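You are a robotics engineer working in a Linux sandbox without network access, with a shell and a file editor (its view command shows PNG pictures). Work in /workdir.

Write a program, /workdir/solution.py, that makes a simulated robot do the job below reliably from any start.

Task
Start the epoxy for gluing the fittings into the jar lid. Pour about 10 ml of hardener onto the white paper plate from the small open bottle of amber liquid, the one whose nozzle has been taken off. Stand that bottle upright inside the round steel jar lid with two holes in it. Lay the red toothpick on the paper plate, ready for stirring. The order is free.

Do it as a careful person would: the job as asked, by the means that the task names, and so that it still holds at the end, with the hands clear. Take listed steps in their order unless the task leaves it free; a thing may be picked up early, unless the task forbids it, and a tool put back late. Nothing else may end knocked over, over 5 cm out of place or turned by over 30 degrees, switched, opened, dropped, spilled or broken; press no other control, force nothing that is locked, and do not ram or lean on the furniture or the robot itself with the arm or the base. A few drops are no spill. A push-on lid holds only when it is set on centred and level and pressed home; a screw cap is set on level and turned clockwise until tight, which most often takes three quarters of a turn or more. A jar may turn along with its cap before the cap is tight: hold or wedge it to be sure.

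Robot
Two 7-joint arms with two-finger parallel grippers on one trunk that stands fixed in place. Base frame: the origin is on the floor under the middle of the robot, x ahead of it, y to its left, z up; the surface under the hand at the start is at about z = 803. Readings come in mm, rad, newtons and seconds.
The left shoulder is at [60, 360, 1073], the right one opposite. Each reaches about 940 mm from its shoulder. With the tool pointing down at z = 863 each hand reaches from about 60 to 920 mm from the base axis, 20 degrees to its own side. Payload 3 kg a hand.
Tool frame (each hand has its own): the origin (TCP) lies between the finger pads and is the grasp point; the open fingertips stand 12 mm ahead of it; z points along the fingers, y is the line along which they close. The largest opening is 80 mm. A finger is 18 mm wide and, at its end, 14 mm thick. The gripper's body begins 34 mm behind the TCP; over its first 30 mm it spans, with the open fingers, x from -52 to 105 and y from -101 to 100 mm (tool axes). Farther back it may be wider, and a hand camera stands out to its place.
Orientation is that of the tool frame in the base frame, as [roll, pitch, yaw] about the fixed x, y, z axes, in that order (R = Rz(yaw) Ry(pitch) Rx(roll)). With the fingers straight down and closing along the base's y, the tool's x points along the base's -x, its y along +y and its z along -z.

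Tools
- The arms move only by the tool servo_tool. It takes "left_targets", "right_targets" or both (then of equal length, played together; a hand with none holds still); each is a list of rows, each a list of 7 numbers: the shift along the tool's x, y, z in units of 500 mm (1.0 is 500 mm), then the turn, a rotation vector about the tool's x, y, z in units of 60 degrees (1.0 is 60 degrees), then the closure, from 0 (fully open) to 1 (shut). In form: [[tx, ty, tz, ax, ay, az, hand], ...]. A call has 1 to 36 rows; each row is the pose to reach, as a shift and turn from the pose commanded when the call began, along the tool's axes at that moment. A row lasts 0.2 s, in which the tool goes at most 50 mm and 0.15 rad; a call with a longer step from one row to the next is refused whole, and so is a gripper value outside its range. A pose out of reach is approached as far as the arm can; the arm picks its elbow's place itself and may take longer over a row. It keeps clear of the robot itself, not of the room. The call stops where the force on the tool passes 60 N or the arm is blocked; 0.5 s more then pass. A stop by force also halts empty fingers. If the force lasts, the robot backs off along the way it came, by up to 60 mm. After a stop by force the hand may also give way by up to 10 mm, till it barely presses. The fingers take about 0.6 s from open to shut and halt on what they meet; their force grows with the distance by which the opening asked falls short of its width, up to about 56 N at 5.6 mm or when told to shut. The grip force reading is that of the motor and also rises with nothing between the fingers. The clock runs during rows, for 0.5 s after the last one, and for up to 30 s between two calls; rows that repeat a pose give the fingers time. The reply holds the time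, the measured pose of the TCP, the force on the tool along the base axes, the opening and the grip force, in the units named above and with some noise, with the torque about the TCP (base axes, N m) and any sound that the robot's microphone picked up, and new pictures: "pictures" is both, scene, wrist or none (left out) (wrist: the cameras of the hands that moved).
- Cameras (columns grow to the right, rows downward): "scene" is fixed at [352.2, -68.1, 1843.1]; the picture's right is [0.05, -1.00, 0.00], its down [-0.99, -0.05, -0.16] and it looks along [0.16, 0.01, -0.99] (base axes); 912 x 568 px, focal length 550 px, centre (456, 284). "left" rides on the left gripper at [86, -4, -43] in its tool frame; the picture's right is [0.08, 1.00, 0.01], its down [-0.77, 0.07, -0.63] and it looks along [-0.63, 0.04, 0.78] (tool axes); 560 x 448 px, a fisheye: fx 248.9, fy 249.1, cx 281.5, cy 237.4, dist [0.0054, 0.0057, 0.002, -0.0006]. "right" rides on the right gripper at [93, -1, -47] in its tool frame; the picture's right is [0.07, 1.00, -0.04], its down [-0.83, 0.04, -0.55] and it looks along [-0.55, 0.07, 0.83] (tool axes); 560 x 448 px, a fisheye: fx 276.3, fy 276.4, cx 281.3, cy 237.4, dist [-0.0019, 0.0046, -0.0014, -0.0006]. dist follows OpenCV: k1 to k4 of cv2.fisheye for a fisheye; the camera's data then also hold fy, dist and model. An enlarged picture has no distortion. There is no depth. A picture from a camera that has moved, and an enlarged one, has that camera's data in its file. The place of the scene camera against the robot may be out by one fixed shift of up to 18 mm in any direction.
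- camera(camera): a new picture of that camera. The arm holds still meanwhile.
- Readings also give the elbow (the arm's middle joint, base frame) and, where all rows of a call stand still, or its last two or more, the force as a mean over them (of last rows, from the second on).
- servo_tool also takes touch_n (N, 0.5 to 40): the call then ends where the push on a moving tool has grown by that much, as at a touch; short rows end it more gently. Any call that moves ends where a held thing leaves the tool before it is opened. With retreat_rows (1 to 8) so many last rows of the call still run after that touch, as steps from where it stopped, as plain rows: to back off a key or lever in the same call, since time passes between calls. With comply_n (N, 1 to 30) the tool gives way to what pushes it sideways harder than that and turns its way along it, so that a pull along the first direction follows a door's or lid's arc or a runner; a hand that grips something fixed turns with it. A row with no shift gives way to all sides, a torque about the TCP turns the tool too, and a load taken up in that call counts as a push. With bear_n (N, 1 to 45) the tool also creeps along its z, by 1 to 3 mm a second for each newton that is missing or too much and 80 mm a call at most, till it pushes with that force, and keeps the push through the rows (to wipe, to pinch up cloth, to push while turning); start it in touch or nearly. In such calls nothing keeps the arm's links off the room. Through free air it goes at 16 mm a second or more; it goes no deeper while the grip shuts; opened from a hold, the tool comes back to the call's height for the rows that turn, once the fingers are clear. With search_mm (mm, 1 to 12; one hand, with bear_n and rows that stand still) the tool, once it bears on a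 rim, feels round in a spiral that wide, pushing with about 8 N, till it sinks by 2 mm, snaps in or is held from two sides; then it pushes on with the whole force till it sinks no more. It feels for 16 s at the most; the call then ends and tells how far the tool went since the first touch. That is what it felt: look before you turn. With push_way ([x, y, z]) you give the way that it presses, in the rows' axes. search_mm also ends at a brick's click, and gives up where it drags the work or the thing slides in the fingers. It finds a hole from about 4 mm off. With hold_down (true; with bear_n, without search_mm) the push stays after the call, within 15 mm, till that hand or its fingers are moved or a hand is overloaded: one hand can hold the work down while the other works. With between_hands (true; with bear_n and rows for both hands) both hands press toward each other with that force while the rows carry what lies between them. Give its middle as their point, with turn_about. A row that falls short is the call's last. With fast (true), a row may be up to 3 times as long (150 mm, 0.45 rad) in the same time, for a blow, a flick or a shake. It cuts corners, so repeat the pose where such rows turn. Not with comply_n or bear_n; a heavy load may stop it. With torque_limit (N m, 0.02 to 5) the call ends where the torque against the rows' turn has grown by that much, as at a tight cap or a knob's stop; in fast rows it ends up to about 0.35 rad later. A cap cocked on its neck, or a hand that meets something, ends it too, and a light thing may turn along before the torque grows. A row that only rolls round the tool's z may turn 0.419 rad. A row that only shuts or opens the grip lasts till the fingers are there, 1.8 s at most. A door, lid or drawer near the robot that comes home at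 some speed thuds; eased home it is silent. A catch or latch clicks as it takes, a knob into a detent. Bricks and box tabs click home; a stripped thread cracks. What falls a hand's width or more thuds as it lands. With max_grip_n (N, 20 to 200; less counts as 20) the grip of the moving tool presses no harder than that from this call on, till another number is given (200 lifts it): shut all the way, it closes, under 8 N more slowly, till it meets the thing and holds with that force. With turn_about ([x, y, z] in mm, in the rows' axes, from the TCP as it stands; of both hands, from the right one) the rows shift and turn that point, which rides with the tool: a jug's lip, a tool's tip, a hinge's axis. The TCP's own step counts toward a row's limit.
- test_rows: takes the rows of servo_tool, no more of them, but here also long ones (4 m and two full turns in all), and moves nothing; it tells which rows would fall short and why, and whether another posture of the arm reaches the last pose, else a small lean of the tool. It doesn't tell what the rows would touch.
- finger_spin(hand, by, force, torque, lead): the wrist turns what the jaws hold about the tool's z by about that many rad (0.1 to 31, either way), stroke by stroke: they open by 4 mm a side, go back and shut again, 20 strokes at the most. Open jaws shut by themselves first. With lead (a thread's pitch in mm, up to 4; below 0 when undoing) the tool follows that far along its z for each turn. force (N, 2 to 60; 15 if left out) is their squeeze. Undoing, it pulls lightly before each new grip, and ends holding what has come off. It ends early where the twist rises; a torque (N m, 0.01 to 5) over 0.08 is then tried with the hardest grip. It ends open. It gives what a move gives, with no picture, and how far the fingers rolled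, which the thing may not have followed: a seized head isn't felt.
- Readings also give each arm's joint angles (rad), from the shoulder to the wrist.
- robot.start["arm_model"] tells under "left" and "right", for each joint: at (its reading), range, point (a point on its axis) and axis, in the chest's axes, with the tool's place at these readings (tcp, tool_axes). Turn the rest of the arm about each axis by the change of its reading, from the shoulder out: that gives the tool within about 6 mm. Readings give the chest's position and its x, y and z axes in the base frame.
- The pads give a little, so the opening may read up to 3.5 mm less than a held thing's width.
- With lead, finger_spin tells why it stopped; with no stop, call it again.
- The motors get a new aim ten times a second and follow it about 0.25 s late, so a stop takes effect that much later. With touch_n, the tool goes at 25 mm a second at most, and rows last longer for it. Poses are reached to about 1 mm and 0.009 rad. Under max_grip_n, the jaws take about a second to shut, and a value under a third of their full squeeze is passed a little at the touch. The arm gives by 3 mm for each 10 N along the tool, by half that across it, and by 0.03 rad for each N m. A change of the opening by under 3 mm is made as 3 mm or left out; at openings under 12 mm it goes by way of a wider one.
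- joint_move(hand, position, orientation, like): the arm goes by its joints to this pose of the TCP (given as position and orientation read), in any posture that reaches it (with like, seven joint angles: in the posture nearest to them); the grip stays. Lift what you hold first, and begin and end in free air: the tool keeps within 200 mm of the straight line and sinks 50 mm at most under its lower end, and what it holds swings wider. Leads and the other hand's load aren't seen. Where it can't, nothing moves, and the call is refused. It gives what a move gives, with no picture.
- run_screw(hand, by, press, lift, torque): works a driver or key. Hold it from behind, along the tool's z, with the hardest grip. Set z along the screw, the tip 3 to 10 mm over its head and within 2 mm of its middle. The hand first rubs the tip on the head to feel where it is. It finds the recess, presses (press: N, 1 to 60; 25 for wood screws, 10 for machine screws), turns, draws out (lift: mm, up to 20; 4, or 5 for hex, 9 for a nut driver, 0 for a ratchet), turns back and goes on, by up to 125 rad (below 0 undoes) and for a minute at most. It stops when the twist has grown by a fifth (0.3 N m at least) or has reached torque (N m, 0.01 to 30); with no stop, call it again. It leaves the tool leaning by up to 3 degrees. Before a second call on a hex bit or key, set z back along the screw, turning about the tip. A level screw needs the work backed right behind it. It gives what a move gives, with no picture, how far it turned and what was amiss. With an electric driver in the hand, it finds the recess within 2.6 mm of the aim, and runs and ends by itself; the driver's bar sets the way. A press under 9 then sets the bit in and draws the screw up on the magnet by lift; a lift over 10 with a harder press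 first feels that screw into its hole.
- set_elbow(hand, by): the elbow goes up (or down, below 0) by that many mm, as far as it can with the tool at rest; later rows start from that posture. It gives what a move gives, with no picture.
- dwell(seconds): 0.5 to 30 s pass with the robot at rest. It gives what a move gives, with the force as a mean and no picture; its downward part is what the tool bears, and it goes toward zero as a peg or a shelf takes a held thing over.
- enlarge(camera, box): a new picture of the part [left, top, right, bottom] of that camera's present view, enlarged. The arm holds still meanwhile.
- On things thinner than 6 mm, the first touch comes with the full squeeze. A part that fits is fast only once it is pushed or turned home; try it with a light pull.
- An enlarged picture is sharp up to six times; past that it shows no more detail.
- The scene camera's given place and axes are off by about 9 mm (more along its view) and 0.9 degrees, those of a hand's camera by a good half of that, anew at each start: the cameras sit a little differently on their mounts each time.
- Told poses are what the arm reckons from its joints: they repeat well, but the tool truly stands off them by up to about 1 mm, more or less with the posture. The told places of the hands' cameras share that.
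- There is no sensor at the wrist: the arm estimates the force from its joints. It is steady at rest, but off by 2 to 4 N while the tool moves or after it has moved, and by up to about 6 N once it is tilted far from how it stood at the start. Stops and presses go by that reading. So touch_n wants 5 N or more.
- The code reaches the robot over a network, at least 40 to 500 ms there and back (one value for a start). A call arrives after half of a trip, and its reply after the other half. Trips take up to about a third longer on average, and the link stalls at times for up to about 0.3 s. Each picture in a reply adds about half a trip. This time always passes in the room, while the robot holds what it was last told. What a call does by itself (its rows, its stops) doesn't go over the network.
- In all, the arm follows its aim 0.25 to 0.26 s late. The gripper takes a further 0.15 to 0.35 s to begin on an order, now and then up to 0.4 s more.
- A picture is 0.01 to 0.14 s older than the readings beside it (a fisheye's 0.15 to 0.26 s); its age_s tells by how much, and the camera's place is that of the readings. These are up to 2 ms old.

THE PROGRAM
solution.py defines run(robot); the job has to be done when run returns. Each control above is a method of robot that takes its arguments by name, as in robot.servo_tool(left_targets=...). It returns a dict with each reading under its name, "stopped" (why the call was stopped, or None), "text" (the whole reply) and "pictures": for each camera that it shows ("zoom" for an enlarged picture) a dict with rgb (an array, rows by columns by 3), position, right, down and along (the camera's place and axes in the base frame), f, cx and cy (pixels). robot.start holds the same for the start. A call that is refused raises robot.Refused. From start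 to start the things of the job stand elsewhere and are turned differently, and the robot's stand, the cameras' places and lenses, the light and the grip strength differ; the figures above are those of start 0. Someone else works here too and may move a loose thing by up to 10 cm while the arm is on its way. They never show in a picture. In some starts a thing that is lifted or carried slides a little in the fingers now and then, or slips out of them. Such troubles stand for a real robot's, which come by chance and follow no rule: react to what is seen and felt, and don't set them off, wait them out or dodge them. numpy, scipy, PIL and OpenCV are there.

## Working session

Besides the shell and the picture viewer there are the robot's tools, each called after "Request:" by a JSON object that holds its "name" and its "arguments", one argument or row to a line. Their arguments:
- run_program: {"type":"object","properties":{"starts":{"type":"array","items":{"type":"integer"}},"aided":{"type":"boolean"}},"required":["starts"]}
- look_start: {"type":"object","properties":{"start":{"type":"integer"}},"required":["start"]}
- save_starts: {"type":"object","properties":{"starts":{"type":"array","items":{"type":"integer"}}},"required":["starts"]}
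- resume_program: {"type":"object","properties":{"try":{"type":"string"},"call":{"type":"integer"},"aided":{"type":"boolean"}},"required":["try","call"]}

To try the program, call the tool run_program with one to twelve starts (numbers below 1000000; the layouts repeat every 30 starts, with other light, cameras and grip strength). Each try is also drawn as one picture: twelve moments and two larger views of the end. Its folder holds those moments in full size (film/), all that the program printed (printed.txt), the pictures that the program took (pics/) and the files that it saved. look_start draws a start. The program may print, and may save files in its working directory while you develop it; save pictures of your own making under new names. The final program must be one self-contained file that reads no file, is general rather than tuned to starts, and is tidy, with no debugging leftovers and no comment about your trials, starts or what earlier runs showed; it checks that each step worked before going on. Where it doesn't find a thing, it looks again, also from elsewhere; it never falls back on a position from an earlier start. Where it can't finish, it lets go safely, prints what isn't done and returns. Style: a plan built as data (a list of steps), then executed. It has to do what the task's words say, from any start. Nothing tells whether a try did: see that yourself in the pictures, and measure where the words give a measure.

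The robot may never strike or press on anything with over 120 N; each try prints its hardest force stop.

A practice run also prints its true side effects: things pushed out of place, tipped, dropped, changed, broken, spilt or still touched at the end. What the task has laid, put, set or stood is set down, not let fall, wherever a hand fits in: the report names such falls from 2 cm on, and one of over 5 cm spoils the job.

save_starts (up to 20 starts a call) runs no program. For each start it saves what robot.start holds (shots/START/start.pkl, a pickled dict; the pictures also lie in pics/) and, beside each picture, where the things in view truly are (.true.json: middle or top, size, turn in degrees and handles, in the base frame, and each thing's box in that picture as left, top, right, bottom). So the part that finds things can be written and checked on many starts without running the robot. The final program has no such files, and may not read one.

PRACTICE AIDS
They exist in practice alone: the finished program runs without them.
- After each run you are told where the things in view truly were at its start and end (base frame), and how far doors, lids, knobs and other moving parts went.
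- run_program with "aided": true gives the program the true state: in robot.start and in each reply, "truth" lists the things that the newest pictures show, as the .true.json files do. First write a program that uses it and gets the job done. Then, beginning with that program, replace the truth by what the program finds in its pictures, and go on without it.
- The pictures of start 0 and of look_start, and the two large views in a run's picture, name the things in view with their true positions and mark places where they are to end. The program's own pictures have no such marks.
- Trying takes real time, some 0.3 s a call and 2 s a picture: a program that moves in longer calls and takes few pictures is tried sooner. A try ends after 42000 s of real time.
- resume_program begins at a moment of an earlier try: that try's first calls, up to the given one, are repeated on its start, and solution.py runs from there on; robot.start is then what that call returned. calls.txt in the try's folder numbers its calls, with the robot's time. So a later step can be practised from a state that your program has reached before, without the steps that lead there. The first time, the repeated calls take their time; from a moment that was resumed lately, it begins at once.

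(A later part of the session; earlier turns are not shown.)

View /workdir/view/a.jpg

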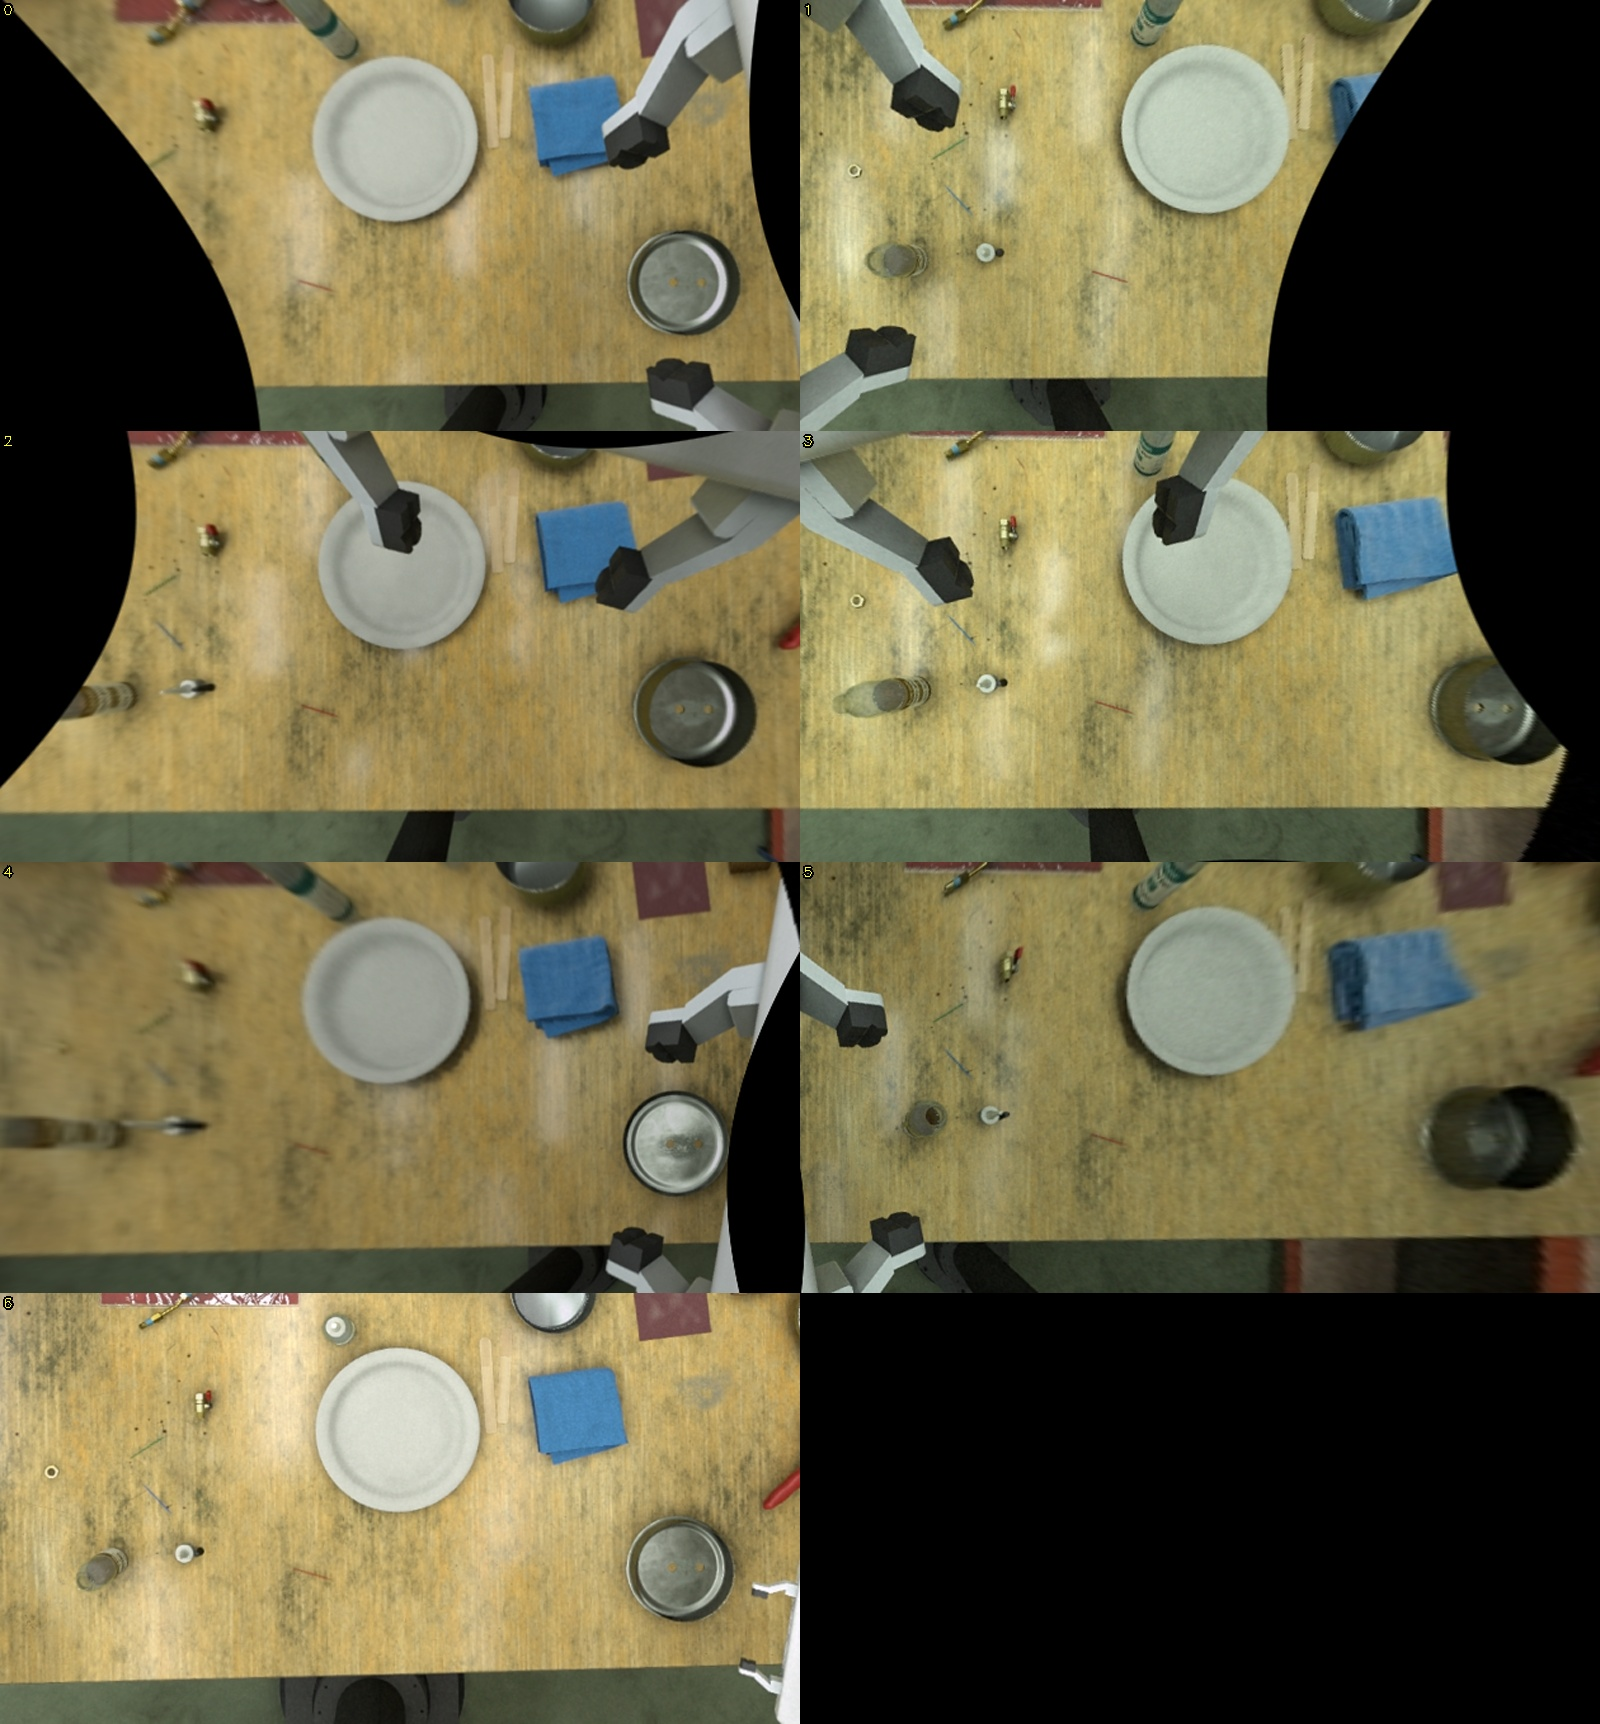

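Request:
{"name": "run_program", "arguments": {
  "starts": [2,3,6,12,13,14,17,18,20,21,24,26]
}}

```text
start 2: the program ran to its end; ended at 10 s after 4 calls; force stops 0; side effects: none; picture: runs/010_start2/film.png
truly, at the start (base frame, mm): 
truly, at the end (base frame, mm): 
truly, parts that move: red valve lever turns from 90 (shut) to 0 (open) degrees: 24 at the start, 24 to 24 on the way, 24 at the end

start 3: the program ran to its end; ended at 11 s after 4 calls; force stops 0; side effects: none; picture: runs/010_start3/film.png
truly, at the start (base frame, mm): 
truly, at the end (base frame, mm): 
truly, parts that move: red valve lever turns from 90 (shut) to 0 (open) degrees: 24 at the start, 24 to 24 on the way, 24 at the end

start 6: the program ran to its end; ended at 11 s after 4 calls; force stops 0; side effects: none; picture: runs/010_start6/film.png
truly, at the start (base frame, mm): 
truly, at the end (base frame, mm):

start 12: the program ran to its end; ended at 10 s after 4 calls; force stops 0; side effects: none; picture: runs/010_start12/film.png
truly, at the start (base frame, mm): 
truly, at the end (base frame, mm): 
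truly, parts that move: red valve lever turns from 90 (shut) to 0 (open) degrees: 24 at the start, 24 to 24 on the way, 24 at the end

start 13: the program ran to its end; ended at 11 s after 4 calls; force stops 0; side effects: none; picture: runs/010_start13/film.png
truly, at the start (base frame, mm): 
truly, at the end (base frame, mm): 
truly, parts that move: red valve lever turns from 90 (shut) to 0 (open) degrees: 24 at the start, 24 to 24 on the way, 24 at the end

start 14: the program ran to its end; ended at 10 s after 4 calls; force stops 0; side effects: none; picture: runs/010_start14/film.png
truly, at the start (base frame, mm): 
truly, at the end (base frame, mm): 
truly, parts that move: red valve lever turns from 90 (shut) to 0 (open) degrees: 24 at the start, 24 to 24 on the way, 24 at the end

start 17: the program ran to its end; ended at 11 s after 4 calls; force stops 0; side effects: none; picture: runs/010_start17/film.png
truly, at the start (base frame, mm): 
truly, at the end (base frame, mm): epoxy hardener bottle middle [403.0, 48.0, 859.0], turned -49.0 degrees; paper plate middle [719.0, 20.0, 811.0], turned 71.0 degrees; steel jar lid middle [435.0, -224.0, 816.0], turned 0.0 degrees; red toothpick middle [425.0, 164.0, 802.0], turned -123.0 degrees; hardener nozzle middle [527.0, 268.0, 822.0], turned -88.0 degrees; blue toothpick middle [619.0, 292.0, 802.0], turned -41.0 degrees; hardener tip cap middle [528.0, 247.0, 812.0], turned -88.0 degrees; green toothpick middle [690.0, 367.0, 802.0], turned -125.0 degrees; sandpaper scrap middle [595.0, 648.0, 801.0], its own corners [[553.0, 644.0, 801.0], [589.0, 607.0, 806.0], [637.0, 652.0, 803.0], [601.0, 689.0, 803.0]], 100% lying open; blue shop towel middle [749.0, -338.0, 812.0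], its own corners [[686.0, -280.0, 804.0], [682.0, -291.0, 809.0], [667.0, -302.0, 810.0], [687.0, -280.0, 819.0]], 29% lying open; brass ball valve middle [755.0, 245.0, 809.0], turned -88.0 degrees; hand brush middle [726.0, -700.0, 819.0], turned -53.0 degrees; red valve lever middle [767.0, 232.0, 813.0], turned to 24.0 degrees (shut 90.0, open 0.0)
truly, parts that move: red valve lever turns from 90 (shut) to 0 (open) degrees: 24 at the start, 24 to 24 on the way, 24 at the end

start 18: the program ran to its end; ended at 11 s after 4 calls; force stops 0; side effects: none; picture: runs/010_start18/film.png
truly, at the start (base frame, mm): 
truly, at the end (base frame, mm): 
truly, parts that move: red valve lever turns from 90 (shut) to 0 (open) degrees: 24 at the start, 24 to 24 on the way, 24 at the end

start 20: the program ran to its end; ended at 11 s after 4 calls; force stops 0; side effects: none; picture: runs/010_start20/film.png
truly, at the start (base frame, mm): 
truly, at the end (base frame, mm): 
truly, parts that move: red valve lever turns from 90 (shut) to 0 (open) degrees: 24 at the start, 24 to 24 on the way, 24 at the end

start 21: the program ran to its end; ended at 10 s after 4 calls; force stops 0; side effects: none; picture: runs/010_start21/film.png
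truly, at the start (base frame, mm): 
truly, at the end (base frame, mm): 
truly, parts that move: red valve lever turns from 90 (shut) to 0 (open) degrees: 24 at the start, 24 to 24 on the way, 24 at the end

start 24: the program ran to its end; ended at 10 s after 4 calls; force stops 0; side effects: none; picture: runs/010_start24/film.png
truly, at the start (base frame, mm): 
truly, at the end (base frame, mm): 
truly, parts that move: red valve lever turns from 90 (shut) to 0 (open) degrees: 24 at the start, 24 to 24 on the way, 24 at the end

start 26: the program ran to its end; ended at 12 s after 4 calls; force stops 0; side effects: none; picture: runs/010_start26/film.png
truly, at the start (base frame, mm): 
truly, at the end (base frame, mm):
```

Request:
{"name": "run_program", "arguments": {
  "starts": [27,28,31,34,35,37,38,10,11,15,16,19]
}}

```text
start 27: the program ran to its end; ended at 10 s after 4 calls; force stops 0; side effects: none; picture: runs/011_start27/film.png
truly, at the start (base frame, mm): 
truly, at the end (base frame, mm): 
truly, parts that move: red valve lever turns from 90 (shut) to 0 (open) degrees: 24 at the start, 24 to 24 on the way, 24 at the end

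start 28: the program ran to its end; ended at 12 s after 4 calls; force stops 0; side effects: none; picture: runs/011_start28/film.png
truly, at the start (base frame, mm): 
truly, at the end (base frame, mm): 
truly, parts that move: red valve lever turns from 90 (shut) to 0 (open) degrees: 24 at the start, 24 to 24 on the way, 24 at the end

start 31: the program ran to its end; ended at 11 s after 4 calls; force stops 0; side effects: none; picture: runs/011_start31/film.png
truly, at the start (base frame, mm): 
truly, at the end (base frame, mm): 
truly, parts that move: red valve lever turns from 90 (shut) to 0 (open) degrees: 24 at the start, 24 to 24 on the way, 24 at the end

start 34: the program ran to its end; ended at 11 s after 4 calls; force stops 0; side effects: none; picture: runs/011_start34/film.png
truly, at the start (base frame, mm): 
truly, at the end (base frame, mm): 
truly, parts that move: red valve lever turns from 90 (shut) to 0 (open) degrees: 24 at the start, 24 to 24 on the way, 24 at the end

start 35: the program ran to its end; ended at 10 s after 4 calls; force stops 0; side effects: none; picture: runs/011_start35/film.png
truly, at the start (base frame, mm): 
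truly, at the end (base frame, mm): 
truly, parts that move: red valve lever turns from 90 (shut) to 0 (open) degrees: 24 at the start, 24 to 24 on the way, 24 at the end

start 37: the program ran to its end; ended at 12 s after 4 calls; force stops 0; side effects: none; picture: runs/011_start37/film.png
truly, at the start (base frame, mm): 
truly, at the end (base frame, mm): 
truly, parts that move: red valve lever turns from 90 (shut) to 0 (open) degrees: 24 at the start, 24 to 24 on the way, 24 at the end

start 38: the program ran to its end; ended at 12 s after 4 calls; force stops 0; side effects: none; picture: runs/011_start38/film.png
truly, at the start (base frame, mm): 
truly, at the end (base frame, mm): 
truly, parts that move: red valve lever turns from 90 (shut) to 0 (open) degrees: 24 at the start, 24 to 24 on the way, 24 at the end

start 10: the program ran to its end; ended at 12 s after 4 calls; force stops 0; side effects: none; picture: runs/011_start10/film.png
truly, at the start (base frame, mm): epoxy hardener bottle middle [430.0, 137.0, 854.0], turned 95.0 degrees; paper plate middle [723.0, 5.0, 806.0], turned -103.0 degrees; steel jar lid middle [527.0, -379.0, 811.0], turned 76.0 degrees; red toothpick middle [569.0, 17.0, 797.0], turned 60.0 degrees; hardener tip cap middle [585.0, 282.0, 807.0], turned -93.0 degrees; hardener nozzle middle [586.0, 303.0, 817.0], turned -93.0 degrees; blue shop towel middle [755.0, -319.0, 807.0], its own corners [[696.0, -256.0, 799.0], [692.0, -267.0, 804.0], [676.0, -276.0, 805.0], [697.0, -256.0, 814.0]], 29% lying open; brass ball valve middle [811.0, 260.0, 804.0], turned -93.0 degrees; red valve lever middle [822.0, 247.0, 809.0], turned to 24.0 degrees (shut 90.0, open 0.0); blue toothpick middle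 [739.0, 370.0, 797.0], turned -48.0 degrees; wooden mixing stick middle [784.0, -161.0, 797.0], turned -3.0 degrees
truly, at the end (base frame, mm): 
truly, parts that move: red valve lever turns from 90 (shut) to 0 (open) degrees: 24 at the start, 24 to 24 on the way, 24 at the end

start 11: the program ran to its end; ended at 10 s after 4 calls; force stops 0; side effects: none; picture: runs/011_start11/film.png
truly, at the start (base frame, mm): epoxy hardener bottle middle [447.0, 2.0, 849.0], turned -62.0 degrees; paper plate middle [723.0, 23.0, 801.0], turned -104.0 degrees; steel jar lid middle [463.0, -232.0, 806.0], turned -109.0 degrees; red toothpick middle [634.0, 191.0, 792.0], turned 78.0 degrees; blue shop towel middle [722.0, -288.0, 802.0], its own corners [[662.0, -227.0, 794.0], [658.0, -238.0, 799.0], [642.0, -248.0, 801.0], [663.0, -227.0, 809.0]], 29% lying open; wooden mixing stick middle [769.0, -185.0, 792.0], turned -3.0 degrees; hardener tip cap middle [531.0, 307.0, 802.0], turned -91.0 degrees; hardener nozzle middle [532.0, 328.0, 812.0], turned -91.0 degrees; wooden mixing stick middle [821.0, -162.0, 792.0], turned -14.0 degrees; blue toothpick middle [613.0, 356.0, 792.0], turned -118.0 degrees; steel solvent dish middle [881.0, -304.0, 807.0], turned -42.0 degrees; green toothpick middle [639.0, 378.0, 792.0], turned -51.0 degrees; small mixing cup middle [880.0, -126.0, 817.0], turned -81.0 degrees; hand brush middle [645.0, -564.0, 809.0], turned -42.0 degrees; brass ball valve middle [758.0, 293.0, 799.0], turned -91.0 degrees; red valve lever middle [770.0, 280.0, 804.0], turned to 24.0 degrees (shut 90.0, open 0.0)
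truly, at the end (base frame, mm): 
truly, parts that move: red valve lever turns from 90 (shut) to 0 (open) degrees: 24 at the start, 24 to 24 on the way, 24 at the end

start 15: the program ran to its end; ended at 10 s after 4 calls; force stops 0; side effects: none; picture: runs/011_start15/film.png
truly, at the start (base frame, mm): epoxy hardener bottle middle [420.0, 154.0, 856.0], turned 80.0 degrees; paper plate middle [481.0, -447.0, 808.0], turned -94.0 degrees; steel jar lid middle [747.0, 1.0, 813.0], turned 9.0 degrees; red toothpick middle [548.0, 7.0, 799.0], turned -144.0 degrees; hardener tip cap middle [538.0, 259.0, 810.0], turned -87.0 degrees; hardener nozzle middle [538.0, 280.0, 819.0], turned -87.0 degrees; blue toothpick middle [647.0, 311.0, 799.0], turned -41.0 degrees; blue shop towel middle [770.0, -321.0, 810.0], its own corners [[706.0, -264.0, 801.0], [702.0, -276.0, 806.0], [687.0, -287.0, 808.0], [706.0, -264.0, 816.0]], 29% lying open
truly, at the end (base frame, mm): 
truly, parts that move: red valve lever turns from 90 (shut) to 0 (open) degrees: 24 at the start, 24 to 24 on the way, 24 at the end

start 16: the program ran to its end; ended at 11 s after 4 calls; force stops 0; side effects: none; picture: runs/011_start16/film.png
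truly, at the start (base frame, mm): epoxy hardener bottle middle [432.0, 142.0, 864.0], turned 101.0 degrees; paper plate middle [484.0, -413.0, 816.0], turned -64.0 degrees; steel jar lid middle [697.0, 20.0, 821.0], turned 45.0 degrees; red toothpick middle [471.0, 37.0, 808.0], turned -116.0 degrees; resin tip cap middle [909.0, 41.0, 946.0], turned -49.0 degrees; red valve lever middle [731.0, 303.0, 819.0], turned to 24.0 degrees (shut 90.0, open 0.0); resin nozzle middle [909.0, 41.0, 932.0], turned -49.0 degrees; brass ball valve middle [718.0, 315.0, 815.0], turned -84.0 degrees; blue toothpick middle [640.0, 345.0, 808.0], turned -107.0 degrees; epoxy resin bottle middle [909.0, 41.0, 864.0], turned -49.0 degrees; hardener tip cap middle [491.0, 298.0, 818.0], turned -84.0 degrees; hardener nozzle middle [489.0, 319.0, 827.0], turned -84.0 degrees; green toothpick middle [588.0, 391.0, 808.0], turned -116.0 degrees; vacuum gauge middle [934.0, 259.0, 825.0], turned -150.0 degrees; air hose coupler middle [869.0, 373.0, 819.0], turned -104.0 degrees; wooden mixing stick middle [759.0, -130.0, 807.0], turned -4.0 degrees
truly, at the end (base frame, mm): 
truly, parts that move: red valve lever turns from 90 (shut) to 0 (open) degrees: 24 at the start, 24 to 24 on the way, 24 at the end

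start 19: the program ran to its end; ended at 12 s after 4 calls; force stops 0; side effects: none; picture: runs/011_start19/film.png
truly, at the start (base frame, mm): epoxy hardener bottle middle [416.0, 340.0, 852.0], turned -101.0 degrees; paper plate middle [743.0, -77.0, 804.0], turned -76.0 degrees; steel jar lid middle [506.0, -377.0, 809.0], turned 64.0 degrees; red toothpick middle [457.0, -31.0, 796.0], turned -17.0 degrees; blue shop towel middle [743.0, -360.0, 806.0], its own corners [[682.0, -299.0, 797.0], [678.0, -310.0, 803.0], [662.0, -320.0, 804.0], [683.0, -299.0, 813.0]], 29% lying open; wooden mixing stick middle [790.0, -257.0, 795.0], turned -3.0 degrees; hardener nozzle middle [551.0, 256.0, 815.0], turned -91.0 degrees; hardener tip cap middle [551.0, 235.0, 806.0], turned -91.0 degrees; wooden mixing stick middle [790.0, -225.0, 795.0], turned 2.0 degrees; green toothpick middle [683.0, 321.0, 796.0], turned -145.0 degrees; resin tip cap middle [904.0, -15.0, 934.0], turned -107.0 degrees; resin nozzle middle [904.0, -15.0, 920.0], turned -107.0 degrees; steel solvent dish middle [916.0, -328.0, 811.0], turned -113.0 degrees; brass ball valve middle [778.0, 221.0, 803.0], turned -91.0 degrees; red valve lever middle [789.0, 208.0, 807.0], turned to 24.0 degrees (shut 90.0, open 0.0)
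truly, at the end (base frame, mm): 
truly, parts that move: red valve lever turns from 90 (shut) to 0 (open) degrees: 24 at the start, 24 to 24 on the way, 24 at the end
```

Request:
{"name": "run_program", "arguments": {
  "starts": [23,25,29]
}}

```text
start 23: the program ran to its end; ended at 12 s after 4 calls; force stops 0; side effects: none; picture: runs/012_start23/film.png
truly, at the start (base frame, mm): epoxy hardener bottle middle [540.0, 179.0, 866.0], turned -171.0 degrees; paper plate middle [428.0, -453.0, 818.0], turned -105.0 degrees; steel jar lid middle [683.0, -41.0, 823.0], turned -59.0 degrees; red toothpick middle [643.0, 111.0, 809.0], turned 9.0 degrees; red valve lever middle [764.0, 212.0, 821.0], turned to 24.0 degrees (shut 90.0, open 0.0); brass ball valve middle [753.0, 226.0, 816.0], turned -94.0 degrees; hardener tip cap middle [527.0, 252.0, 819.0], turned -94.0 degrees; hardener nozzle middle [529.0, 273.0, 829.0], turned -94.0 degrees; blue toothpick middle [693.0, 290.0, 809.0], turned -66.0 degrees; resin tip cap middle [903.0, 9.0, 947.0], turned -126.0 degrees; resin nozzle middle [903.0, 9.0, 933.0], turned -126.0 degrees; blue shop towel middle [687.0, -352.0, 819.0], its own corners [[630.0, -288.0, 811.0], [626.0, -299.0, 816.0], [609.0, -308.0, 817.0], [631.0, -288.0, 826.0]], 29% lying open; green toothpick middle [725.0, 385.0, 809.0], turned -137.0 degrees; epoxy resin bottle middle [903.0, 9.0, 866.0], turned -126.0 degrees; vacuum gauge middle [955.0, 131.0, 827.0], turned -161.0 degrees; air hose coupler middle [928.0, 234.0, 821.0], turned -104.0 degrees
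truly, at the end (base frame, mm): epoxy hardener bottle middle [540.0, 179.0, 866.0], turned -171.0 degrees; paper plate middle [428.0, -453.0, 818.0], turned -105.0 degrees; steel jar lid middle [683.0, -41.0, 823.0], turned -59.0 degrees; red toothpick middle [643.0, 111.0, 809.0], turned 9.0 degrees; hardener nozzle middle [529.0, 273.0, 829.0], turned -94.0 degrees; hardener tip cap middle [527.0, 252.0, 819.0], turned -94.0 degrees; blue shop towel middle [687.0, -352.0, 819.0], its own corners [[630.0, -288.0, 811.0], [626.0, -299.0, 816.0], [609.0, -308.0, 817.0], [631.0, -288.0, 826.0]], 29% lying open; green toothpick middle [725.0, 385.0, 809.0], turned -137.0 degrees; hand brush middle [640.0, -707.0, 826.0], turned -121.0 degrees; blue toothpick middle [693.0, 290.0, 809.0], turned -66.0 degrees; sandpaper scrap middle [636.0, 644.0, 809.0], its own corners [[594.0, 644.0, 808.0], [626.0, 604.0, 813.0], [678.0, 644.0, 810.0], [646.0, 685.0, 810.0]], 100% lying open; brass ball valve middle [753.0, 226.0, 816.0], turned -94.0 degrees; red valve lever middle [764.0, 212.0, 821.0], turned to 24.0 degrees (shut 90.0, open 0.0); fresh sandpaper middle [860.0, -520.0, 808.0], its own corners [[788.0, -464.0, 808.0], [791.0, -579.0, 808.0], [931.0, -575.0, 808.0], [928.0, -460.0, 808.0]], 100% lying open; steel solvent dish middle [839.0, -356.0, 824.0], turned -67.0 degrees; wooden mixing stick middle [770.0, -249.0, 809.0], turned 2.0 degrees
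truly, parts that move: red valve lever turns from 90 (shut) to 0 (open) degrees: 24 at the start, 24 to 24 on the way, 24 at the end

start 25: the program ran to its end; ended at 12 s after 4 calls; force stops 0; side effects: none; picture: runs/012_start25/film.png
truly, at the start (base frame, mm): epoxy hardener bottle middle [473.0, -22.0, 848.0], turned 50.0 degrees; paper plate middle [738.0, -81.0, 800.0], turned -86.0 degrees; steel jar lid middle [534.0, -327.0, 805.0], turned 80.0 degrees; red toothpick middle [624.0, 141.0, 791.0], turned 76.0 degrees; hardener tip cap middle [577.0, 218.0, 801.0], turned -92.0 degrees; hardener nozzle middle [578.0, 239.0, 811.0], turned -92.0 degrees; brass ball valve middle [803.0, 202.0, 798.0], turned -92.0 degrees; red valve lever middle [815.0, 188.0, 803.0], turned to 24.0 degrees (shut 90.0, open 0.0); green toothpick middle [694.0, 343.0, 791.0], turned -93.0 degrees; blue toothpick middle [750.0, 297.0, 791.0], turned -32.0 degrees; blue shop towel middle [761.0, -379.0, 802.0], its own corners [[701.0, -317.0, 793.0], [697.0, -328.0, 798.0], [681.0, -338.0, 800.0], [702.0, -317.0, 808.0]], 29% lying open; wooden mixing stick middle [777.0, -281.0, 791.0], turned -6.0 degrees
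truly, at the end (base frame, mm): 
truly, parts that move: red valve lever turns from 90 (shut) to 0 (open) degrees: 24 at the start, 24 to 24 on the way, 24 at the end

start 29: the program ran to its end; ended at 10 s after 4 calls; force stops 0; side effects: none; picture: runs/012_start29/film.png
truly, at the start (base frame, mm): epoxy hardener bottle middle [526.0, 28.0, 855.0], turned -122.0 degrees; paper plate middle [709.0, -44.0, 807.0], turned -94.0 degrees; steel jar lid middle [477.0, -421.0, 812.0], turned 156.0 degrees; red toothpick middle [718.0, 151.0, 798.0], turned -153.0 degrees; hardener tip cap middle [518.0, 233.0, 808.0], turned -92.0 degrees; hardener nozzle middle [519.0, 254.0, 818.0], turned -92.0 degrees; blue toothpick middle [611.0, 303.0, 798.0], turned -107.0 degrees; blue shop towel middle [703.0, -364.0, 808.0], its own corners [[643.0, -303.0, 800.0], [639.0, -314.0, 805.0], [623.0, -323.0, 806.0], [644.0, -303.0, 815.0]], 29% lying open; brass ball valve middle [745.0, 216.0, 805.0], turned -92.0 degrees; red valve lever middle [757.0, 203.0, 809.0], turned to 24.0 degrees (shut 90.0, open 0.0); wooden mixing stick middle [699.0, -252.0, 798.0], turned -4.0 degrees; wooden mixing stick middle [752.0, -230.0, 798.0], turned 1.0 degrees; green toothpick middle [626.0, 391.0, 798.0], turned -88.0 degrees; resin tip cap middle [882.0, 1.0, 936.0], turned -79.0 degrees; resin nozzle middle [882.0, 1.0, 922.0], turned -79.0 degrees; epoxy resin bottle middle [882.0, 1.0, 855.0], turned -79.0 degrees
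truly, at the end (base frame, mm): 
truly, parts that move: red valve lever turns from 90 (shut) to 0 (open) degrees: 24 at the start, 24 to 24 on the way, 24 at the end
```

Request:
{"name": "save_starts", "arguments": {
  "starts": [60,62,63,42,43,44,47,48,50,51,52,54,56,57,58,90,92,93,72,73]
}}

```text
shots/60: start.pkl, 
shots/62: start.pkl, 
shots/63: start.pkl, pics/000_scene.true.json, pics/000_right.true.json, pics/000_left.true.json
shots/42: start.pkl, 
shots/43: start.pkl, 
shots/44: start.pkl, pics/000_scene.true.json, pics/000_right.true.json, pics/000_left.true.json
shots/47: start.pkl, 
shots/48: start.pkl, 
shots/50: start.pkl, pics/000_scene.true.json, pics/000_right.true.json, pics/000_left.true.json
shots/51: start.pkl, pics/000_scene.true.json, pics/000_right.true.json, pics/000_left.true.json
shots/52: start.pkl, 
shots/54: start.pkl, 
shots/56: start.pkl, 
shots/57: start.pkl, 
shots/58: start.pkl, pics/000_scene.true.json, pics/000_right.true.json, pics/000_left.true.json
shots/90: start.pkl, pics/000_scene.true.json, pics/000_right.true.json, pics/000_left.true.json
shots/92: start.pkl, 
shots/93: start.pkl, 
shots/72: start.pkl, 
shots/73: start.pkl, 
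```

```bash
cd /workdir; mkdir -p src; cat > dev/data.py <<'E'
import json,glob,pickle,re,numpy as np,cv2,os
def truths():
    T={}
    for f in glob.glob('shots/*/pics/*.true.json'):
        s=int(f.split('/')[1])%30
        for t in json.load(open(f))['things']: T.setdefault(s,{})[t['name']]=t
    T[17]={n:dict(centre=c,yaw=y) for n,c,y in[('epoxy hardener bottle',[403,48,859],-49),('paper plate',[719,20,811],0),('steel jar lid',[435,-224,816],0),('red toothpick',[425,164,802],-123),('hardener nozzle',[527,268,822],0)]}
    return T
def surveys():
    out={}
    for d in sorted(glob.glob('runs/009_*')+glob.glob('runs/01[012]_*')):
        s=int(d.split('start')[1]); reps=[]
        for f in sorted(glob.glob(d+'/d*.pkl')):
            x=pickle.load(open(f,'rb')); reps.append({**x['state'],'pictures':x['pics']})
        out[s]=reps
    return dict(sorted(out.items()))
def loadpic(png):
    p=json.load(open(png[:-4]+'.json')); p={k:(np.array(v) if isinstance(v,list) else v) for k,v in p.items()}
    p['rgb']=cv2.imread(png)[:,:,::-1].copy(); return p
E
python3 - <<'E'
import sys; sys.path.insert(0,'dev')
from data import *
from base import *
S=surveys(); rows=[]
for s,reps in S.items():
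    for h in('left','right'):
        ims=np.max([r['pictures'][h]['rgb'].max(2) for r in reps[:4]],0); p=reps[0]['pictures'][h]
        v,u=np.nonzero(cv2.medianBlur(ims,5)<14); r=np.hypot(u-p['cx'],v-p['cy']); r=r[r>240]
        R=Rot.from_euler('xyz',reps[0][h+'_orientation']).as_matrix()
        c=R.T@(p['position']-reps[0][h+'_position']); a=R.T@p['along']; rt=R.T@p['right']
        rows.append([p['f'],p['cx'],p['cy'],np.percentile(r,.5) if len(r) else 999,*c,np.degrees(np.arctan2(-a[0],a[2])),np.degrees(a[1]),np.degrees(rt[0])])
rows=np.array(rows); np.set_printoptions(precision=1,suppress=True,linewidth=150)
print('f cx cy rmax pos3 tilt yaw roll'); print(rows.min(0));print(np.median(rows,0));print(rows.max(0))
E
```

```text
f cx cy rmax pos3 tilt yaw roll
[241.1 265.2 210.6 283.1  80.6  -7.  -48.7  29.2  -3.8  -5.2]
[264.3 280.4 224.4 301.1  86.7   0.1 -45.1  33.4  -0.2  -0.1]
[287.5 296.8 237.4 322.4  95.6   7.8 -40.3  39.    3.9   6.3]
```

```bash
cd /workdir; cat > src/a_head.py <<'E'
"""Pour 10 ml of hardener on the paper plate, stand the bottle in the jar lid, lay the red toothpick on the plate.

Lengths are in mm and angles in degrees unless a name says otherwise. Places are in the robot's base frame.
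"""
from dataclasses import dataclass, replace
from itertools import combinations

import cv2
import numpy as np
from scipy import ndimage
from scipy.optimize import least_squares
from scipy.spatial.transform import Rotation

HANDS = ("left", "right")
SIDE = {"left": 1, "right": -1}
UP = np.array([0.0, 0.0, 1.0])
ROUGH_BENCH_Z = 800.0
WORK_MIDDLE, WORK_HALF = np.array([600.0, -70.0]), np.array([340.0, 630.0])

PLATE_RADIUS, PLATE_HEIGHT, PLATE_FLOOR = 126.0, 20.0, 2.0
LID_RADIUS, LID_HEIGHT = 78.0, 30.0
BOTTLE_RADIUS, BOTTLE_HEIGHT, MOUTH_RADIUS = 22.5, 116.0, 11.3
TOOTHPICK_LENGTH = 66.0


class Failed(Exception):
    """A step could not be done."""


def direction(angle):
    """Level unit vector, or an array of them, at an angle from the base's x."""
    angle = np.radians(angle)
    return np.stack([np.cos(angle), np.sin(angle)], -1)


def bearing(vector):
    return float(np.degrees(np.arctan2(vector[1], vector[0])))


def length(vectors):
    return np.linalg.norm(vectors, axis=-1)


def at_height(xy, z):
    xy = np.asarray(xy, float)
    return np.concatenate([xy, np.broadcast_to(z, xy.shape[:-1])[..., None]], -1)


def blur(image, sigma):
    return cv2.GaussianBlur(image.astype(np.float32), (0, 0), sigma)


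E
cat > src/b_view.py <<'E'
# ---------------------------------------------------------------- pictures

class Grid:
    """A level raster of places: rows run along the base's x, columns along its y."""

    def __init__(self, middle, half, step):
        self.step = step
        self.corner = np.asarray(middle[:2], float) - half
        self.shape = tuple((2 * np.broadcast_to(half, 2) / step).astype(int) + 1)
        self.places = self.place(np.moveaxis(np.indices(self.shape), 0, -1))

    def place(self, index):
        return self.corner + self.step * np.asarray(index, float)

    def peak(self, score):
        index = np.unravel_index(np.argmax(score), score.shape)
        return self.place(index), float(score[index])


class View:
    """A picture with its camera's geometry. `error` is that camera's mounting error: a shift and a turn."""

    def __init__(self, camera, picture, error=np.zeros(6), hand=None):
        self.camera, self.picture, self.hand = camera, picture, hand
        self.rgb = np.asarray(picture["rgb"], np.float32)
        self.focal = np.array([picture["f"], picture.get("fy", picture["f"])], float)
        self.centre = np.array([picture["cx"], picture["cy"]], float)
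        self.dist = picture["dist"] if picture.get("model") == "fisheye" else None
        self.told_origin = np.array(picture["position"], float)
        self.told_axes = np.column_stack([picture[name] for name in ("right", "down", "along")])
        self.correct(error)

    def correct(self, error):
        self.origin = self.told_origin + self.told_axes @ error[:3]
        self.axes = self.told_axes @ Rotation.from_rotvec(error[3:], degrees=True).as_matrix()

    def project(self, points):
        local = (points - self.origin) @ self.axes
        if self.dist is None:
            scale = 1 / np.maximum(local[..., 2], 1e-3)
        else:
            radius = length(local[..., :2]) + 1e-9
            angle = np.minimum(np.arctan2(radius, local[..., 2]), 1.5)
            scale = angle * np.polyval([*self.dist[::-1], 1], angle ** 2) / radius
        return self.centre + self.focal * local[..., :2] * scale[..., None]

    def shows(self, points):
        """Which points lie inside the picture and aren't behind the camera's own gripper."""
        pixels = self.project(points)
        size = np.array(self.rgb.shape[1::-1])
        seen = np.all((pixels >= 1) & (pixels <= size - 2), -1)
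        if self.dist is not None:
            seen &= length(pixels - self.centre) < size[0] / 2
        if self.hand is not None:
            tcp, axes, opening = self.hand
            eye, rays = (self.origin - tcp) @ axes, (points - self.origin) @ axes
            for face in (-11, 0, 11, 24):
                hit = eye + rays * ((face - eye[0]) / np.minimum(rays[..., :1], -1e-6))
                across, ahead = np.abs(hit[..., 1]) - opening / 2, hit[..., 2]
                hidden = ahead < -30 if face > 11 else (ahead < 16) & (across > -5) & (across < 26 - 0.5 * ahead)
                seen &= ~hidden
        return seen

    def sample(self, points, image=None):
        """Colours, or the values of a derived image, at a two-dimensional array of points."""
        pixels = self.project(points).astype(np.float32)
        return cv2.remap(self.rgb if image is None else image, pixels[..., 0], pixels[..., 1],
                         cv2.INTER_LINEAR, borderMode=cv2.BORDER_REPLICATE)

    def from_above(self, grid, z):
        """The picture laid on the level plane at z, and where that is valid."""
        points = at_height(grid.places, z)
        return self.sample(points), self.shows(points)

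    def on_plane(self, local_rays, z):
        rays = local_rays @ self.axes.T
        return self.origin[:2] + rays[:, :2] * (z - self.origin[2]) / rays[:, 2:]

    def pixel_size(self, points):
        """About how many mm of the bench one pixel covers at these points."""
        rays = points - self.origin
        return length(rays) ** 1.5 / np.sqrt(np.abs(rays[..., 2]) + 1) / self.focal[0]


def match_grain(views, z, reach):
    """Pairs of rays from two views to the same patch of wood grain."""
    grid, half = Grid(WORK_MIDDLE, WORK_HALF, 2.0), 14
    span = int(reach / grid.step)
    grains, usable = [], []
    for view in views:
        rgb, seen = view.from_above(grid, z)
        light = np.log(rgb[..., :2].sum(-1) + 30)
        grains.append(np.clip(blur(light, 0.8) - blur(light, 5), -0.15, 0.15))
        wood = (rgb[..., 2] < 0.9 * rgb[..., :2].mean(-1)) & (rgb[..., 0] > 45)
        seen &= wood & (view.pixel_size(at_height(grid.places, z)) < 3.2)
        usable.append(ndimage.uniform_filter(seen.astype(float), 2 * half + 7) > 0.97)
    edge = half + span
    spots = [(i, j) for i in range(edge, grid.shape[0] - edge, half) for j in range(edge, grid.shape[1] - edge, half)]
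    matches = []
    for a, b in combinations(range(len(views)), 2):
        pairs = []
        for i, j in spots:
            if not (usable[a][i, j] and usable[b][i, j]):
                continue
            fit = cv2.matchTemplate(grains[b][i - edge:i + edge + 1, j - edge:j + edge + 1],
                                    grains[a][i - half:i + half + 1, j - half:j + half + 1], cv2.TM_CCOEFF_NORMED)
            u, v = np.unravel_index(np.argmax(fit), fit.shape)
            if fit[u, v] > 0.7 and 0 < u < 2 * span and 0 < v < 2 * span:
                fine = [(line[0] - line[2]) / (2 * (line[0] - 2 * line[1] + line[2]) - 1e-9)
                        for line in (fit[u - 1:u + 2, v], fit[u, v - 1:v + 2])]
                pairs.append([(i, j), (i + u - span + fine[0], j + v - span + fine[1])])
        if pairs:
            points = at_height(grid.place(pairs), z)
            matches.append([(views[k], (points[:, n] - views[k].origin) @ views[k].axes) for n, k in enumerate((a, b))])
    return matches


def calibrate(views):
    """The bench's height and each camera's mounting error that make the views agree, or None if they don't."""
    cameras = sorted({view.camera for view in views})
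    spread = np.concatenate([[15, 15, 20, 1, 1, 1] if name == "scene" else [4, 4, 5, 0.5, 0.5, 0.5] for name in cameras])

    def apply(guess):
        errors = dict(zip(cameras, guess[1:].reshape(-1, 6)))
        for view in views:
            view.correct(errors[view.camera])
        return errors

    def misfit(guess, matches):
        apply(guess)
        gaps = [a.on_plane(rays_a, guess[0]) - b.on_plane(rays_b, guess[0]) for (a, rays_a), (b, rays_b) in matches]
        return np.concatenate([np.concatenate(gaps).ravel(), 0.5 * guess[1:] / spread])

    guess = np.concatenate([[ROUGH_BENCH_Z], np.zeros(len(spread))])
    apply(guess)
    for reach, loss in ((40, "soft_l1"), (8, "cauchy")):
        matches = match_grain(views, guess[0], reach)
        if sum(len(rays) for (_, rays), _ in matches) < 100:
            return None
        fit = least_squares(misfit, guess, args=(matches,), loss=loss, x_scale=np.concatenate([[5], spread]))
        guess, errors = fit.x, apply(fit.x)
    return (float(guess[0]), errors) if np.median(np.abs(fit.fun)) < 1.0 else None


E
cat > dev/build.sh <<'E'
#!/bin/bash
cd /workdir; cat src/*.py > dev/sol.py
E
chmod +x dev/build.sh; dev/build.sh; cat > dev/t_cal.py <<'E'
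import sys,time; sys.path.insert(0,'dev')
from data import *; import sol; from sol import *
np.set_printoptions(precision=1,suppress=True,linewidth=200)
def views_of(reps):
    V=[]
    for r in reps:
        for c,p in r['pictures'].items():
            hand=None if c=='scene' else (np.array(r[c+'_position']),Rotation.from_euler('xyz',r[c+'_orientation']).as_matrix(),r[c+'_gripper_width'])
            V.append(View(c,p,hand=hand))
    return V[1:]
if __name__=='__main__':
    S=surveys(); T=truths(); out={}
    ls=sol.least_squares; info=[]
    def spy(*a,**k):
        f=ls(*a,**k); info.append((len(f.fun)//2,round(float(np.median(np.abs(f.fun))),2))); return f
    sol.least_squares=spy
    for s,reps in S.items():
        V=views_of(reps); t=time.time(); c=calibrate(V); out[s]=c
        tz=T.get(s%30,{}).get('paper plate',{}).get('centre',[0,0,np.nan])[2]-10
        print(s,'%.1fs'%(time.time()-t),info[-2:],'z %.1f err %.1f'%(c[0],c[0]-tz),*c[1].values())
    pickle.dump(out,open('dev/cal.pkl','wb'))
E
python3 dev/t_cal.py
```

```text
0 4.4s [(6101, 0.44), (5928, 0.37)] z 804.1 err 1.1 [-1.7 -2.   0.9 -0.3  0.4  0.3] [ 2.5 -0.3 -6.6  0.2  0.3 -0.2] [-5.1 -1.3 -3.2  0.3 -0.1  1. ]
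2 4.3s [(6162, 0.48), (5663, 0.28)] z 802.5 err nan [-0.6  7.  18.8 -0.   0.1  0.1] [ 2.9 -0.4  5.1  0.1  0.3 -0.1] [  9.2   1.9 -17.5   0.1  -0.9   0.5]
3 3.1s [(4381, 0.35), (4437, 0.3)] z 795.1 err 0.1 [-1.9 -1.9 -1.8 -0.3 -0.1  0.3] [  6.1   5.6 -10.3   0.8   0.    0. ] [  5.   -1.  -25.7   0.4   0.1   0.7]
6 4.4s [(6224, 0.43), (6348, 0.39)] z 803.8 err -1.2 [-2.3  5.9  5.4 -0.4  0.4  0.4] [-4.2  2.8  0.4  0.3  0.9 -0.2] [-24.2  -5.5  -8.3  -0.5   0.2   0.6]
9 4.1s [(5588, 0.29), (6141, 0.25)] z 790.5 err 0.5 [ 1.7 -4.2  0.2  0.   0.2 -0.4] [ 6.6  1.8 -1.   0.3  0.5  0. ] [13.9 -1.6  8.  -0.1 -0.7  0.6]
10 4.3s [(5684, 0.36), (5473, 0.3)] z 795.8 err -0.2 [-2.2  6.6 -5.   0.1  0.1  0.1] [ 2.9 -0.1 -0.8  0.1  0.2 -0.3] [ 8.2 -2.7 -3.6  0.6 -0.4  1. ]
11 3.6s [(4831, 0.45), (4902, 0.37)] z 791.3 err 0.3 [-1.8  4.4  0.8  0.7 -0.1 -0.4] [-2.1 -0.1 -3.8 -0.2 -0.1  0.1] [ -6.6 -12.6  24.6  -0.3  -0.8   0.4]
12 3.4s [(4350, 0.43), (4559, 0.35)] z 794.9 err nan [-2.5 -1.4  5.  -0.8 -0.4 -0.3] [-1.  -2.2 -3.8 -0.5 -0.4  0.2] [ 15.8 -11.1  -7.8   0.2   0.6   0.2]
13 3.4s [(4874, 0.4), (4667, 0.32)] z 796.5 err nan [  0.6   2.  -10.3  -0.3  -0.1  -0.1] [ 2.9  2.2  0.9  0.1 -0.2  0.2] [-10.5   1.  -13.    0.2   0.8   0.8]
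14 3.4s [(4316, 0.43), (4436, 0.38)] z 798.9 err -1.1 [-3.1 -1.6  8.7 -0.  -0.1 -0.1] [  1.5   1.2 -10.9  -0.2   0.1  -0.2] [ 7.9 12.5  5.5  0.1 -0.2 -0.2]
15 4.4s [(6613, 0.42), (6488, 0.29)] z 798.6 err 0.6 [ 2.5 -1.6  6.   0.1 -0.4 -0.1] [-0.4 -0.5 -8.7 -0.2 -0.  -0.1] [16.7  6.  -2.   0.1  0.   0.3]
16 4.0s [(5038, 0.41), (5057, 0.37)] z 807.9 err 1.9 [-2.6  2.5 -2.8 -0.2 -0.4  0.6] [-3.5 -2.1  5.3 -0.3  0.   0. ] [  2.7 -14.7  -1.   -0.1  -0.5   0.5]
17 4.1s [(5662, 0.53), (5189, 0.35)] z 801.0 err 0.0 [-1.6  2.3  2.   0.5  0.   0.5] [ 0.4 -1.1 -9.1  0.3  0.4  0.5] [ -2.6   6.4 -15.4   0.9  -0.4  -0.2]
18 4.5s [(6484, 0.47), (5738, 0.31)] z 803.8 err nan [-5.2  1.8 -5.6 -0.   0.2  0.1] [-3.5 -2.2 -7.3 -0.   0.4 -0.1] [  4.8  23.1 -10.8   0.4  -0.3   1. ]
19 4.4s [(6831, 0.47), (6212, 0.31)] z 794.9 err 0.9 [-3.3  8.1 -0.1 -0.  -0.5  0. ] [ 5.9  1.9 -4.1 -0.4  0.5  0.2] [12.6 16.6 20.5 -0.1 -0.3 -0.3]
20 3.6s [(4690, 0.44), (4675, 0.37)] z 795.3 err 1.3 [-4.   4.2 -0.   0.2 -0.2 -0.2] [ 4.6  4.   1.2 -0.3  0.4  0.4] [  7.  -10.2  -6.5  -0.8  -0.   -0.8]
21 3.4s [(4863, 0.46), (5447, 0.39)] z 791.8 err 0.8 [ 4.9 -1.6 14.6  0.  -0.6 -0. ] [ 5.6 -2.1 -1.5 -0.   0.2  0.2] [-1.   8.2 -5.  -0.7  0.1  0.3]
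22 3.0s [(3572, 0.43), (4176, 0.35)] z 799.7 err nan [-0.9 -1.5  2.6 -0.5  0.1  0.6] [ 2.8 -3.3 -9.3 -0.4 -0.2  0.4] [ -3.9   4.7 -27.5  -0.6  -0.8  -1.1]
23 3.8s [(5679, 0.42), (5717, 0.38)] z 807.0 err -1.0 [ 1.9  4.7 10.2 -0.1  0.9 -0.5] [ 2.4 -4.9  1.9  0.2  0.6  0.1] [-4.5 -8.7  4.8  0.1  0.3 -0.7]
24 3.6s [(4651, 0.36), (4908, 0.32)] z 806.7 err nan [-2.3 -0.3 10.  -0.   0.2  0.3] [ 6.1 -4.6  0.3 -0.2  0.2  0.2] [-17.9   7.4 -10.9  -0.7   0.1  -0.3]
25 3.4s [(4007, 0.44), (3980, 0.32)] z 790.6 err 0.6 [ 2.  -0.4  8.1 -0.3 -0.2 -0.9] [-2.5 -2.3 -6.1  0.5  0.4 -0.3] [ 2.5  8.8 -1.6  0.3 -1.  -0.3]
26 4.4s [(6516, 0.57), (6119, 0.41)] z 795.4 err nan [ 0.3 -0.9  2.4  0.  -0.  -0.3] [ 8.7  6.1 -8.2  0.1  0.1 -0.5] [  3.1 -13.7  -4.5  -0.2   0.3  -0.2]
27 3.6s [(5202, 0.39), (5076, 0.28)] z 798.0 err nan [-2.1 -1.1  0.3 -0.1 -0.1  0.4] [-2.2 -0.2 10.9 -0.1  0.3  0.3] [-2.7  2.9 -0.2  0.3 -0.4  0.6]
28 2.9s [(3717, 0.32), (4245, 0.3)] z 796.6 err 0.6 [-4.3  2.   2.4  0.1  0.1  0.3] [  5.2   4.5 -12.3  -0.    0.1   0.2] [ 11.7  13.4 -11.7  -0.6   0.   -0.6]
29 3.0s [(4633, 0.38), (4855, 0.34)] z 797.6 err 0.6 [-6.2  0.7  4.  -0.3 -0.2 -0.5] [-0.3  1.5  1.9 -0.1 -0.5 -0. ] [22.1  3.6  6.1  0.6 -0.4 -0.6]
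31 4.0s [(6101, 0.36), (6279, 0.29)] z 791.1 err 1.1 [-4.4  2.2 -4.1  0.5  0.1  0.5] [-6.3 -4.4  5.  -0.1  0.  -0.1] [-7.3  2.2  4.   0.5  0.2  0.4]
34 3.4s [(4870, 0.47), (4856, 0.36)] z 796.0 err -0.0 [ 2.4  5.9  1.9  0.3  0.2 -0.1] [  1.9  -4.9 -13.2  -0.6  -0.8   0. ] [ 0.8 -5.2 23.8 -0.7  0.5 -0.6]
35 4.4s [(6519, 0.55), (6045, 0.38)] z 794.9 err 0.9 [-1.5  5.  17.8  0.3 -0.   0.1] [-3.   2.8  4.7 -0.4 -0.3 -0.7] [-1.8 -2.1 13.7  1.   0.3  0.2]
37 3.9s [(5960, 0.68), (5253, 0.37)] z 801.5 err 0.5 [ 3.1 -0.7  0.3  0.4  0.1 -0.1] [  2.9  -4.4 -15.7  -0.3   0.1   0. ] [ 9.2  7.8  2.9  0.8 -0.2 -0.6]
38 3.2s [(4799, 0.33), (4956, 0.26)] z 802.8 err -0.2 [-2.1 -1.9  4.4  0.1  0.3 -0.2] [ 3.8  1.5  2.8  0.3  0.  -0. ] [13.8 -4.4 -9.3 -0.3  0.3 -0.6]
```

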